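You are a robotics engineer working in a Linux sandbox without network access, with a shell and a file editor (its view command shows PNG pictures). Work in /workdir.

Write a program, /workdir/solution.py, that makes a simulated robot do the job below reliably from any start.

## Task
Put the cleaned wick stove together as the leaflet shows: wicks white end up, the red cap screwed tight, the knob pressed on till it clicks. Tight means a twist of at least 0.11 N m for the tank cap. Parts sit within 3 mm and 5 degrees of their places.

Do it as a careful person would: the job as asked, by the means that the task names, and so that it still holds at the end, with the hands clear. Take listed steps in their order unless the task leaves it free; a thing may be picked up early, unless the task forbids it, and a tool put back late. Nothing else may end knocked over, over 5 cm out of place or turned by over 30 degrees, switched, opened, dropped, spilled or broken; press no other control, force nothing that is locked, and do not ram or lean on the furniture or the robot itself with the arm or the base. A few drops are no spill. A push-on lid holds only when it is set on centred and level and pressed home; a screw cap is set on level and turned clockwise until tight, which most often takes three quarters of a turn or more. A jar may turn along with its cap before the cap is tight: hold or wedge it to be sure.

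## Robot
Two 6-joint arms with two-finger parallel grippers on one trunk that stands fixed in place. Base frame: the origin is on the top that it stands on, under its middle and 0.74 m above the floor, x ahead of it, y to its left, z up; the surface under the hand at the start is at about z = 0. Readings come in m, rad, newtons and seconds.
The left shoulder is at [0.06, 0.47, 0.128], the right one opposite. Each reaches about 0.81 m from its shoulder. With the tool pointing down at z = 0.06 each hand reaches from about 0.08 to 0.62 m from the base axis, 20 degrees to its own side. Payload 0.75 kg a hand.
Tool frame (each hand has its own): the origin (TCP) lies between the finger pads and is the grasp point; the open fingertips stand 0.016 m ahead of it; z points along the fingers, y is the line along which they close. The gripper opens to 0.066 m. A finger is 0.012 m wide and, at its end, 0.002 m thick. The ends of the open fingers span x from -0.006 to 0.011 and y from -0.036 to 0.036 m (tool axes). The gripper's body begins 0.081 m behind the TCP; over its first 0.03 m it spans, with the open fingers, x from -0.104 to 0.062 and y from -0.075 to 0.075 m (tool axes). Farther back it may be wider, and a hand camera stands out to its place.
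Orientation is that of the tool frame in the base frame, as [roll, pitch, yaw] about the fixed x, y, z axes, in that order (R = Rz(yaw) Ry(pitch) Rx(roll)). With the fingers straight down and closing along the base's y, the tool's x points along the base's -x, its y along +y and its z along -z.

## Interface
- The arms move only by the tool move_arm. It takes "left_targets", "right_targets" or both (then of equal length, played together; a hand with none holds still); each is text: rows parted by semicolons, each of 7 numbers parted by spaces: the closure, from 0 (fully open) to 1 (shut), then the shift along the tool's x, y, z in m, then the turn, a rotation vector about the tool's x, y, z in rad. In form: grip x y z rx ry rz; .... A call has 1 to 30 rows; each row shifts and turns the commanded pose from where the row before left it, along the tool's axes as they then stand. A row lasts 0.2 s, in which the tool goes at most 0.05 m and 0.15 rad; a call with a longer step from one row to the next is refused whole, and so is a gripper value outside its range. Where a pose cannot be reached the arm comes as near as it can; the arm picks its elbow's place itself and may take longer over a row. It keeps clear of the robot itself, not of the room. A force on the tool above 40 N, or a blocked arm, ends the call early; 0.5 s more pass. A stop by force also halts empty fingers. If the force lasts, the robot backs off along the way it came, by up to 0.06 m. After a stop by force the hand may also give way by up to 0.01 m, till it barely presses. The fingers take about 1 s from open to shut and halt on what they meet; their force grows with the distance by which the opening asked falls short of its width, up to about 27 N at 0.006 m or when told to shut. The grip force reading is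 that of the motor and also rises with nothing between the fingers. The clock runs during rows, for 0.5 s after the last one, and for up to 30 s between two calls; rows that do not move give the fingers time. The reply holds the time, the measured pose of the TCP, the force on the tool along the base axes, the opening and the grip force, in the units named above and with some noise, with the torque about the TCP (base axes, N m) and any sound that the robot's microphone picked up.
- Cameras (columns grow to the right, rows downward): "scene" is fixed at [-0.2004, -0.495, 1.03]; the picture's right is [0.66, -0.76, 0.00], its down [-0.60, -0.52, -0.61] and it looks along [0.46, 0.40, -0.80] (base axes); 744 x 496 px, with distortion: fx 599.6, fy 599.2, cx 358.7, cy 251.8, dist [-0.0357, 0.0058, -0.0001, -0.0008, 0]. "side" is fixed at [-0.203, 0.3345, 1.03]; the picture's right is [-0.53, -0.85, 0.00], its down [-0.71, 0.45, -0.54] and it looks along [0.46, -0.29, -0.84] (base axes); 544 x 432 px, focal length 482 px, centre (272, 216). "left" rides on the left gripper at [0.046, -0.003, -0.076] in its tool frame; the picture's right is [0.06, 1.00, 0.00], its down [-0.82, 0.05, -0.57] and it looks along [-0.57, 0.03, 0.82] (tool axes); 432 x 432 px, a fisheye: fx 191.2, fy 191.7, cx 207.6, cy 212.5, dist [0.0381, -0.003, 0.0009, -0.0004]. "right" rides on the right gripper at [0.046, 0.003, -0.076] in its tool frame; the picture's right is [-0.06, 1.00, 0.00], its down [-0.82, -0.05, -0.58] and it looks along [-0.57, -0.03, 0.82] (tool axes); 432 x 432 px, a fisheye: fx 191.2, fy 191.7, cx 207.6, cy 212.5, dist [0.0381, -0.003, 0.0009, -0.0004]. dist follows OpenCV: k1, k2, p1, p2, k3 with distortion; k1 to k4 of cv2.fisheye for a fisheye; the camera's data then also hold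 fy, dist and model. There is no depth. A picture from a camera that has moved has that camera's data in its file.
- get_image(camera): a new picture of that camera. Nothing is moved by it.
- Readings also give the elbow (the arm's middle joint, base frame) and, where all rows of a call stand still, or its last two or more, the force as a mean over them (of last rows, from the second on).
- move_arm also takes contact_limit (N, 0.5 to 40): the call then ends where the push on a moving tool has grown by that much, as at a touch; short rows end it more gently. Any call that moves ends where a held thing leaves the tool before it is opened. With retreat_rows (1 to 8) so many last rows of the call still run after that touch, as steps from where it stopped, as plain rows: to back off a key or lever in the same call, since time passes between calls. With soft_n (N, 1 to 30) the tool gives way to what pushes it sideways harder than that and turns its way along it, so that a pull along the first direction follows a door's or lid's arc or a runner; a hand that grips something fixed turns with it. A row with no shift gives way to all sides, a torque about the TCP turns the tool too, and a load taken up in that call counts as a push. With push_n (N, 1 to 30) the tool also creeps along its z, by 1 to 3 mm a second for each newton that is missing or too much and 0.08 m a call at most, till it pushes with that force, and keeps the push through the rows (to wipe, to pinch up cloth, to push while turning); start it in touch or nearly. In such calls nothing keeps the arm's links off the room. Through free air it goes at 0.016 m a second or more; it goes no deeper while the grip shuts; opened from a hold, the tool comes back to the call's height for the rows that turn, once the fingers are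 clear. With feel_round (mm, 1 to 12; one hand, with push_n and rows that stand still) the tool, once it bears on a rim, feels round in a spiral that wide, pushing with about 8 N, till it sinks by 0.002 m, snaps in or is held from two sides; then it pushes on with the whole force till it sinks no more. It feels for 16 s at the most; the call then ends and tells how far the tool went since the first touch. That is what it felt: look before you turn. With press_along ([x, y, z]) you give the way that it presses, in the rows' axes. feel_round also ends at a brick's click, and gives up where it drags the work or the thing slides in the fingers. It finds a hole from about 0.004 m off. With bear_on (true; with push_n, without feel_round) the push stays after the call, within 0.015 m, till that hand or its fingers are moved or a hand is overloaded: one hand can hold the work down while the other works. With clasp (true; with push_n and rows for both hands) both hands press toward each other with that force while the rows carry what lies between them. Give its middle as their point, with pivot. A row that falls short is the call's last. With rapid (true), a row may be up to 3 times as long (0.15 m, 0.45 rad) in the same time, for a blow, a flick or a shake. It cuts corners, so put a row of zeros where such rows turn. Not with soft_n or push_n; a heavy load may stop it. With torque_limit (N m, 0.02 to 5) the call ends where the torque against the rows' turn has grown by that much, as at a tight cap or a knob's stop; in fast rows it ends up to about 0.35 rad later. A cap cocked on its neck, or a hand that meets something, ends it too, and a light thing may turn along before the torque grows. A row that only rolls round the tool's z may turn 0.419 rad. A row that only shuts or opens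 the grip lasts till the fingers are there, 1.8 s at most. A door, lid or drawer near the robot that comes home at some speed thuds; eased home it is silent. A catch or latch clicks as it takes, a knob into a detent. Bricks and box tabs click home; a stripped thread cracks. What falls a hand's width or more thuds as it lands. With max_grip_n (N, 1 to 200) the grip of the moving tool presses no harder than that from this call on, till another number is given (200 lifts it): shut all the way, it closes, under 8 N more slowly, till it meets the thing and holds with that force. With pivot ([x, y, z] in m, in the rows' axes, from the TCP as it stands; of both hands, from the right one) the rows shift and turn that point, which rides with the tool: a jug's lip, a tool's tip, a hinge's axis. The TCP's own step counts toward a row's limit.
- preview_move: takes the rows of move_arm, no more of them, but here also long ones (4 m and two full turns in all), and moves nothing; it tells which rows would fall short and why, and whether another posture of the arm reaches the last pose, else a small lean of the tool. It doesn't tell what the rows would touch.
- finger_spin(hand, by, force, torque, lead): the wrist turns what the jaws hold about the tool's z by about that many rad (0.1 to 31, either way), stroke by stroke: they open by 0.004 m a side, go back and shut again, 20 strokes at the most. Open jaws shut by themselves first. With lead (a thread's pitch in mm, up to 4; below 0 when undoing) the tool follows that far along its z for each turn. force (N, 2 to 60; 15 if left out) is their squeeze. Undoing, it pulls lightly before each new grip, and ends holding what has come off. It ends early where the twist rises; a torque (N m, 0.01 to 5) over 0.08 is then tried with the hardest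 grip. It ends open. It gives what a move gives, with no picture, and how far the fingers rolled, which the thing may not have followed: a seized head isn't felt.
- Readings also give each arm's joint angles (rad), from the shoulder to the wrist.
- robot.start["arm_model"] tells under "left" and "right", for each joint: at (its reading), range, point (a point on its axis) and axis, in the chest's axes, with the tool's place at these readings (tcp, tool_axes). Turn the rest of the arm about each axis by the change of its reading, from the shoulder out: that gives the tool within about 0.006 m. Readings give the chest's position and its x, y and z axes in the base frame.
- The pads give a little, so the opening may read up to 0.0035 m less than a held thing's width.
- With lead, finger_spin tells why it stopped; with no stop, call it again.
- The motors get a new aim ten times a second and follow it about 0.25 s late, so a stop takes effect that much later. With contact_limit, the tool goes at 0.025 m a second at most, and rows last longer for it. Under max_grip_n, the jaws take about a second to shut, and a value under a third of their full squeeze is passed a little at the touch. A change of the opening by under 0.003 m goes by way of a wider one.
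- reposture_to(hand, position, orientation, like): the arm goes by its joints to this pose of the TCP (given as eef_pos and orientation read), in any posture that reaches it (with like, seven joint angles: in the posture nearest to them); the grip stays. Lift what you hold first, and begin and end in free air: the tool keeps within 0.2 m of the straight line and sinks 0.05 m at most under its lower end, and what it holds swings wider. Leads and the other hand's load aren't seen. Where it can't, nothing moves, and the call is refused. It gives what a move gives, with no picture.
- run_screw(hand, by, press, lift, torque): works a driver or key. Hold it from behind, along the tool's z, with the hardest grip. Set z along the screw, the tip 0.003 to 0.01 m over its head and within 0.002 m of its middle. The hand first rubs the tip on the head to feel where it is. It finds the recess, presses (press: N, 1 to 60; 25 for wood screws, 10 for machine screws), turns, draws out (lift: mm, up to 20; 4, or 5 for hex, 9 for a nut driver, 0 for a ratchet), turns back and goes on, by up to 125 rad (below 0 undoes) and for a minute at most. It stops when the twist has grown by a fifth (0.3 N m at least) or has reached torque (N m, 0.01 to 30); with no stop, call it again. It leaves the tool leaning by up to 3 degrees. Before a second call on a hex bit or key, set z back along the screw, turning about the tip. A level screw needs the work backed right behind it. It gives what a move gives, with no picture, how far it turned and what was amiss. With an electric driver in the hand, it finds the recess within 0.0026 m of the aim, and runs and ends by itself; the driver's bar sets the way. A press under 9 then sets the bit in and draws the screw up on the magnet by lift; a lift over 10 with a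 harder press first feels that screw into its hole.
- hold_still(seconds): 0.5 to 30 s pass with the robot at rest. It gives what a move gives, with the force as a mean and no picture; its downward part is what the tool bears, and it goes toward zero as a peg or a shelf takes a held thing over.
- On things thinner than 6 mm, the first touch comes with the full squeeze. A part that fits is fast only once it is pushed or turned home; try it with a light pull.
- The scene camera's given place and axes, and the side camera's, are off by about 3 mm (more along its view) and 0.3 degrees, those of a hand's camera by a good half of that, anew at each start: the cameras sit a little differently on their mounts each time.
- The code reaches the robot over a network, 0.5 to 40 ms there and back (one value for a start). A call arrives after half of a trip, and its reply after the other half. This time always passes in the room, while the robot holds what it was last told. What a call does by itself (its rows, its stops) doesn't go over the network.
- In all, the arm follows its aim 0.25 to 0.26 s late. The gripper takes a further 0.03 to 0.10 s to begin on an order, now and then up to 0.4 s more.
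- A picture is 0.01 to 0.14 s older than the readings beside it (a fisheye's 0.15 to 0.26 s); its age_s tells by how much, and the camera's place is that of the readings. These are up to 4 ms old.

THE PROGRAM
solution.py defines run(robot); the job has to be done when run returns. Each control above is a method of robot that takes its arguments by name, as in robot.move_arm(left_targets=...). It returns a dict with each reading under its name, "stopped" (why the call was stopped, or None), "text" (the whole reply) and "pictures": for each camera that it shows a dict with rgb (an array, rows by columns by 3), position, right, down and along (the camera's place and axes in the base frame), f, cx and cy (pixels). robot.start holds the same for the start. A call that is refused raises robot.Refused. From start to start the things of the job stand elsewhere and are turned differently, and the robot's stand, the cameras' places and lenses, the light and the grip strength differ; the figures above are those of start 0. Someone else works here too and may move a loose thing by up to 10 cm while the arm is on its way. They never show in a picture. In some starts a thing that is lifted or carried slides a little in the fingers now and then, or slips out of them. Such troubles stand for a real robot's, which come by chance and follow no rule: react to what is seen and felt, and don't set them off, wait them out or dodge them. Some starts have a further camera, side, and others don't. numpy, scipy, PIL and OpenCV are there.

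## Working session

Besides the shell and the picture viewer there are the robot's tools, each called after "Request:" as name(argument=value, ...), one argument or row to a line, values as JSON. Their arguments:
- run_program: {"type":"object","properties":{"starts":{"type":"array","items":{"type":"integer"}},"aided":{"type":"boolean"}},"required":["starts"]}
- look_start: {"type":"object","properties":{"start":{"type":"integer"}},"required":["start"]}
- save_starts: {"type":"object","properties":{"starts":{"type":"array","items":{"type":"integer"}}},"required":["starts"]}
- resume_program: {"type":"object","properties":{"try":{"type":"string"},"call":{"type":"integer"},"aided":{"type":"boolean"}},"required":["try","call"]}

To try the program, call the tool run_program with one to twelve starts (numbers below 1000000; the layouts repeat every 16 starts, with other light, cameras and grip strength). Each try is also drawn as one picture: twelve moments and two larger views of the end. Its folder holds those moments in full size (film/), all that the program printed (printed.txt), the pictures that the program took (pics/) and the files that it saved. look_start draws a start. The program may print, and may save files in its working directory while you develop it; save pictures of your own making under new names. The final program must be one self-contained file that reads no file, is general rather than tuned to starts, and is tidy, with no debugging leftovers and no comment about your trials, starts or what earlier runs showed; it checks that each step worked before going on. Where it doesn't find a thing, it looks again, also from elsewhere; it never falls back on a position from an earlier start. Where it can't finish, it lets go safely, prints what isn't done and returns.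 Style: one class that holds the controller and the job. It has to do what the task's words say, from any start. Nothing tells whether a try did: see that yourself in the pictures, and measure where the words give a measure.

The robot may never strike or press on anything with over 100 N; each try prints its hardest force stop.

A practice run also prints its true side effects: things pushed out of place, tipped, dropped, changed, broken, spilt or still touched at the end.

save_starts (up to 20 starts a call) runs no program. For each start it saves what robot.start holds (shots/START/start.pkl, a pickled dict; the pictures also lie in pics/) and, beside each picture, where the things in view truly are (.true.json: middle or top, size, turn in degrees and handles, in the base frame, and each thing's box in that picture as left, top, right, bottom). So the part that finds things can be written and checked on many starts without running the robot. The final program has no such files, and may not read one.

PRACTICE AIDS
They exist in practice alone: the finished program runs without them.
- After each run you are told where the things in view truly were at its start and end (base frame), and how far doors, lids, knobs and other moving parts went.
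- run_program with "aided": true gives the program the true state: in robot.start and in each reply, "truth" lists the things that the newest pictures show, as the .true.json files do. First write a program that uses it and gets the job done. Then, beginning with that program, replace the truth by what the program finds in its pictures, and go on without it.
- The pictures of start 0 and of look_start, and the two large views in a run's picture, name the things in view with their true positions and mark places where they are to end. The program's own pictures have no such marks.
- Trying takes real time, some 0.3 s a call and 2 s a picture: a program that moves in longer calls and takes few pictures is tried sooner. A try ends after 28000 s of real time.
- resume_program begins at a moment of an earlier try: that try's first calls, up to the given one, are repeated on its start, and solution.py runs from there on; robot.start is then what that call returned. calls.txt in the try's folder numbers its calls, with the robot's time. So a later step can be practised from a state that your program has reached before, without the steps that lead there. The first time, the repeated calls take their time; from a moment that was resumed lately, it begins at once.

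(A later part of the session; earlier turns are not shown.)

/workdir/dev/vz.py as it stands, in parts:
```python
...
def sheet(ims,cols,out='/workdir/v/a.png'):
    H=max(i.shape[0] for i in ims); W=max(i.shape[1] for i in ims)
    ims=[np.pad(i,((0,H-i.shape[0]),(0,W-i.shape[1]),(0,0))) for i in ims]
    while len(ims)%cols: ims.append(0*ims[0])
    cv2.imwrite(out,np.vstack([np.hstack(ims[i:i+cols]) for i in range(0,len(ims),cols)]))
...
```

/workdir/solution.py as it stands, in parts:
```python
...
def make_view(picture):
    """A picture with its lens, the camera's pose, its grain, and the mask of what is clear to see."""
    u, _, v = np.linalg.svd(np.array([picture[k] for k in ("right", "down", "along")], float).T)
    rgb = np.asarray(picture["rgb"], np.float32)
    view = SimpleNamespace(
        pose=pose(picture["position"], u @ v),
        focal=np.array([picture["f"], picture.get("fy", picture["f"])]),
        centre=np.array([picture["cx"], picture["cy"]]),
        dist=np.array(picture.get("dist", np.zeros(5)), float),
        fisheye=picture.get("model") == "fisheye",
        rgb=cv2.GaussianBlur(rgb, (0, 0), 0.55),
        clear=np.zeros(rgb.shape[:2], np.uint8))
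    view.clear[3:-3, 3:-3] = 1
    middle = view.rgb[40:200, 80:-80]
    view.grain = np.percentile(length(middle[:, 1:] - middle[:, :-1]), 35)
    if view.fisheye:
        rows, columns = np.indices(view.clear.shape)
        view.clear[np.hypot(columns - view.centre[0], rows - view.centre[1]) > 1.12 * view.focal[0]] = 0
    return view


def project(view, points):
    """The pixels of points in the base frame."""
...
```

View /workdir/v/end35.png

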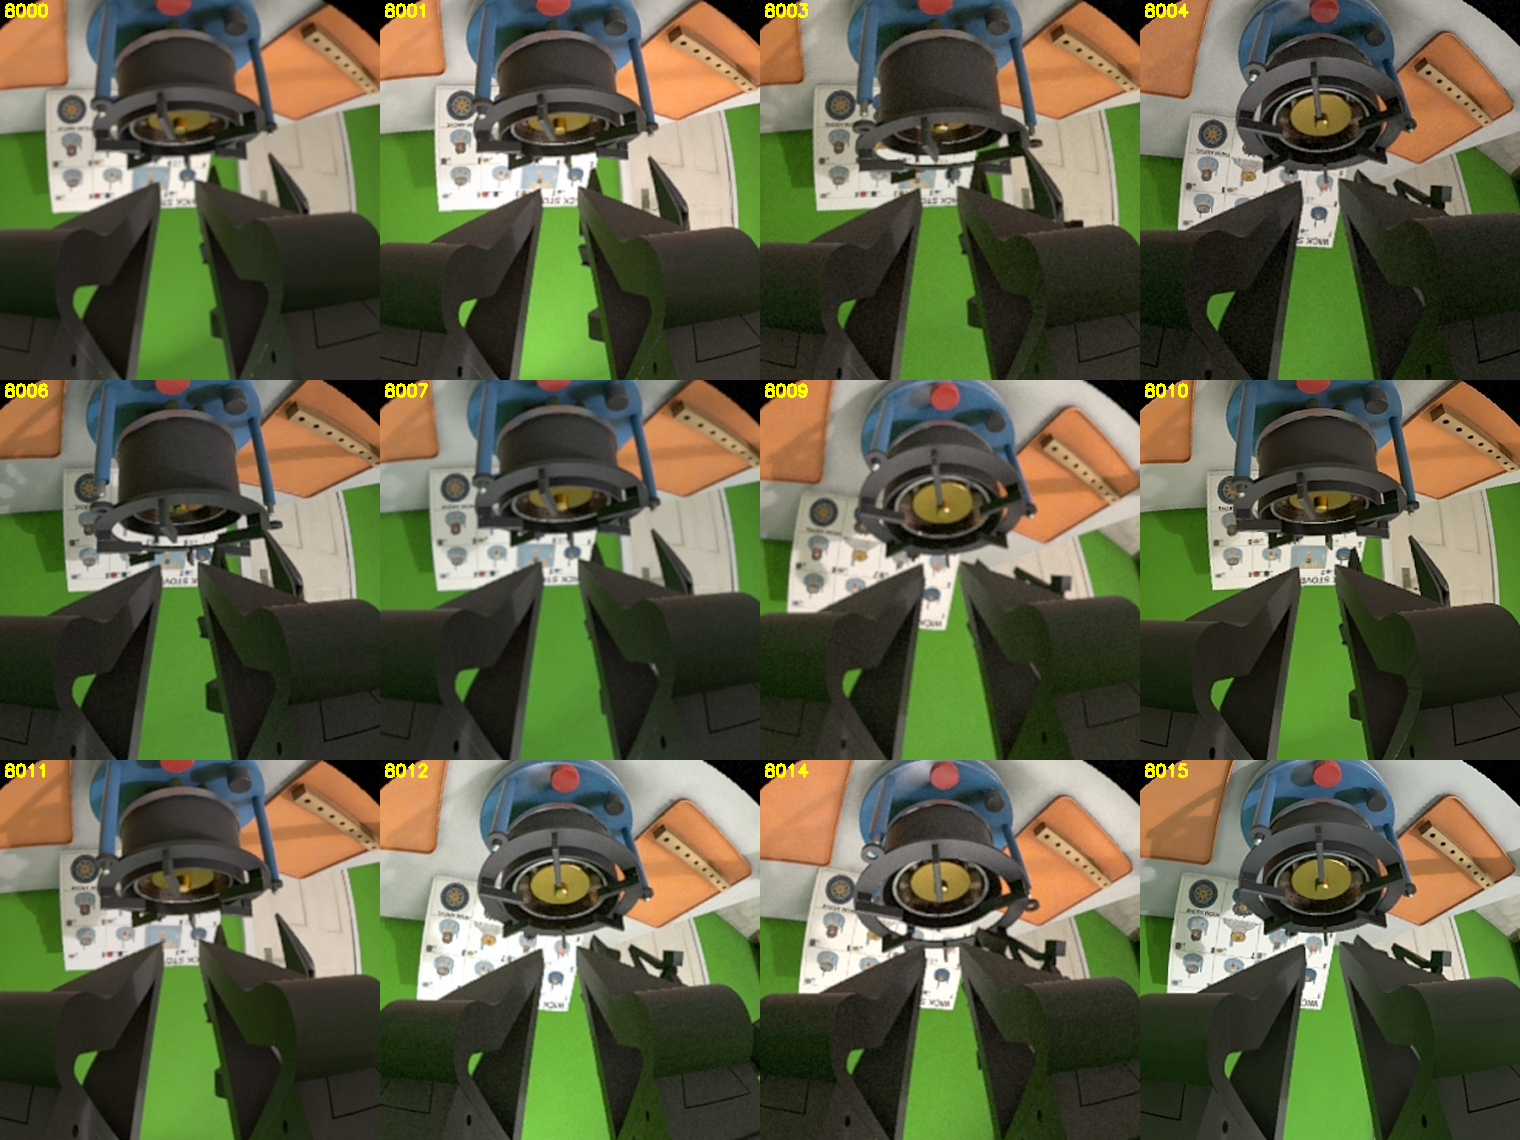

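View /workdir/runs/035_start8004/film.png

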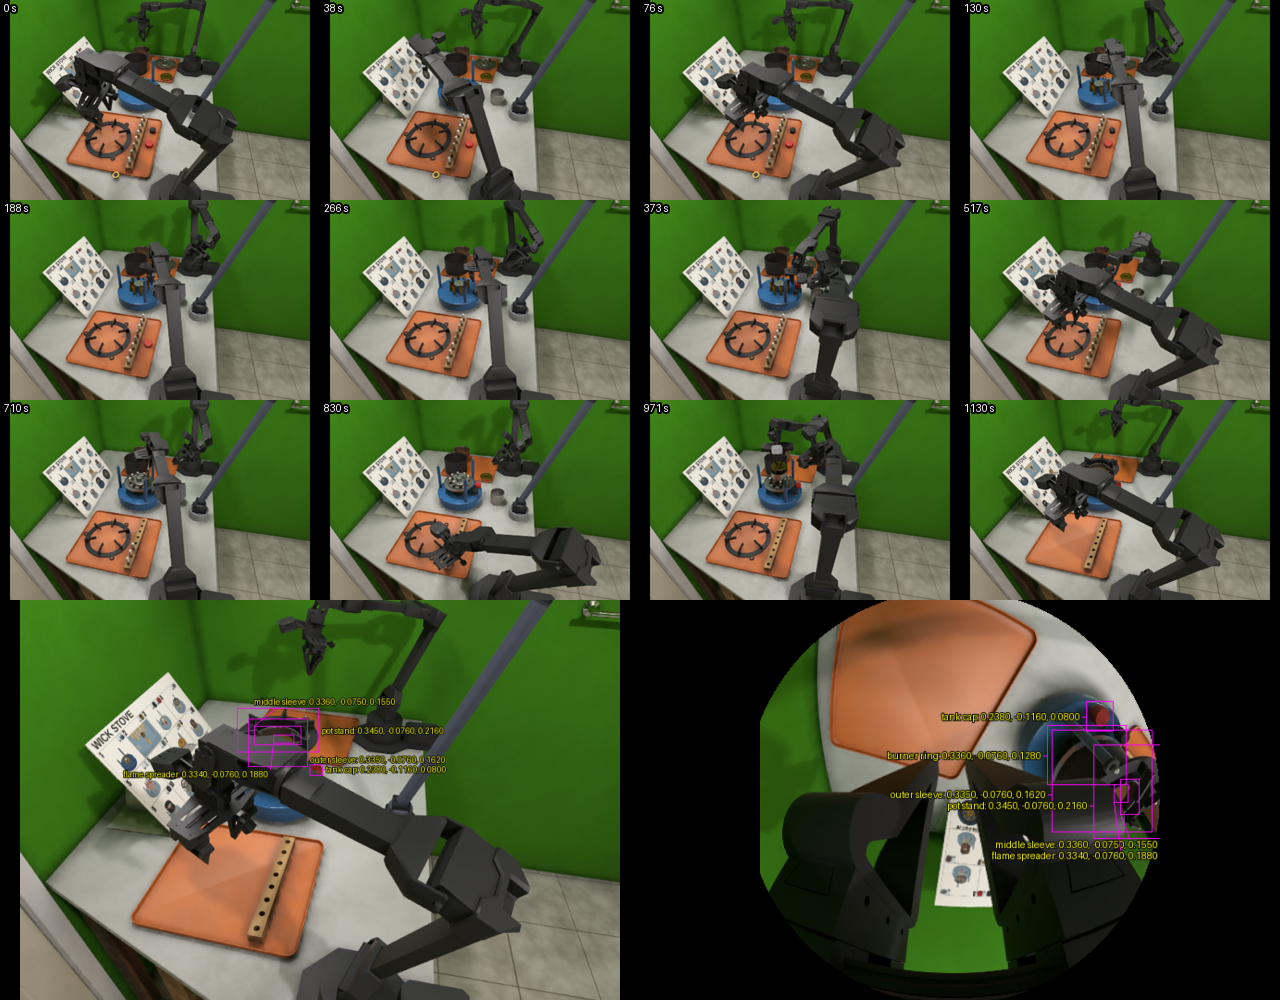

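```bash
cd /workdir && cmp solution.py keep/final_035.py && echo same; grep -n "open(\|pickle\|truth\|TODO\|debug\|start [0-9]\|^class " solution.py; wc -l solution.py; cd dev; python3 - <<'EOF'
from vz import *
import json
ims=[]
for n in (8001,8003,8009,8011,8012,8014):
    best=None
    for f in sorted(glob.glob(f'/workdir/runs/035_start{n}/pics/*_left.json'),key=lambda f:int(os.path.basename(f).split('_')[0])):
        j=json.load(open(f)); k=int(os.path.basename(f).split('_')[0]); p=np.array(j['position'])
        if k<880 and np.hypot(p[0]-.335,p[1]+.075)<.09: best=f,j
    f,j=best; im=cv2.imread(f[:-5]+'.png'); j['rgb']=im; v=make_view(j); c=np.clip(project(v,np.array([.335,-.075,.135])).astype(int),130,302)
    im=cv2.resize(im[c[1]-130:c[1]+130,c[0]-130:c[0]+130],(380,380)); cv2.putText(im,f'{n} {os.path.basename(f)[:3]}',(4,16),0,.55,(0,255,255),2); ims.append(im)
sheet(ims,3,'/workdir/v/wicks35.png')
EOF
```

```text
same
745:class Mishap(Exception):
759:class StoveAssembler:
1591 solution.py
```

View /workdir/v/wicks35.png

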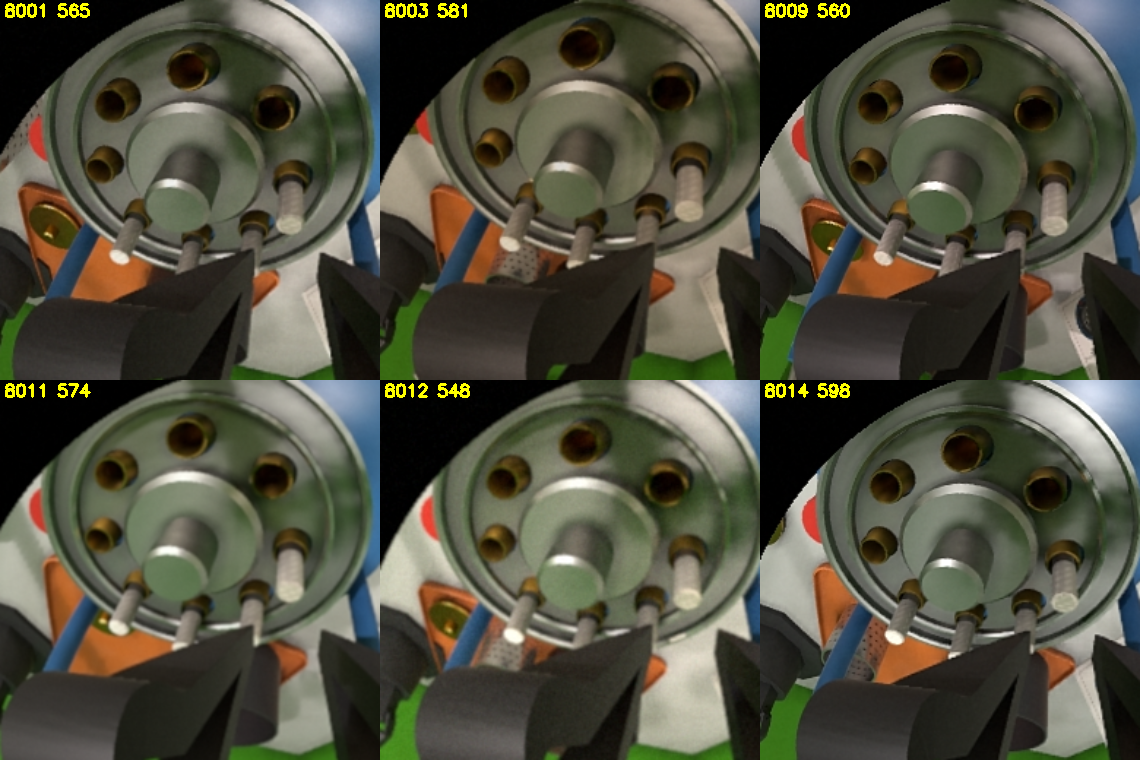

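```bash
cd /workdir/dev; python3 - <<'EOF'
from vz import *
import json
ims=[]
for n,k4 in ((8001,565),(8003,581),(8009,560),(8011,574),(8012,548),(8014,598)):
    best=None
    for f in sorted(glob.glob(f'/workdir/runs/035_start{n}/pics/*_left.json'),key=lambda f:int(os.path.basename(f).split('_')[0])):
        j=json.load(open(f)); k=int(os.path.basename(f).split('_')[0]); p=np.array(j['position'])
        if k<k4+290 and np.hypot(p[0]-.335,p[1]+.075)<.135: best=f,j
    f,j=best; im=cv2.imread(f[:-5]+'.png'); j['rgb']=im; v=make_view(j); c=np.clip(project(v,np.array([.335,-.075,.135])).astype(int),110,322)
    im=cv2.resize(im[c[1]-110:c[1]+110,c[0]-110:c[0]+110],(380,380)); cv2.putText(im,f'{n} {os.path.basename(f)[:3]}',(4,16),0,.55,(0,255,255),2); ims.append(im)
sheet(ims,3,'/workdir/v/wicks35b.png')
EOF
```

```text
(no output)
```

View /workdir/v/wicks35b.png

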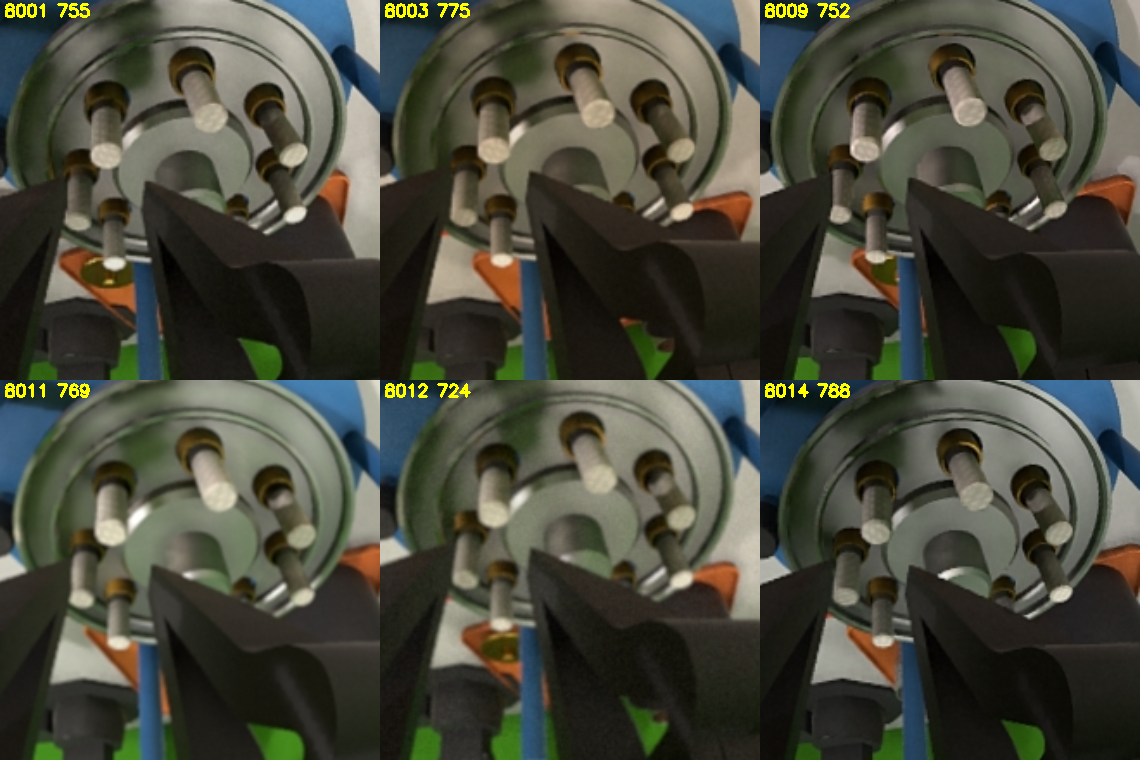

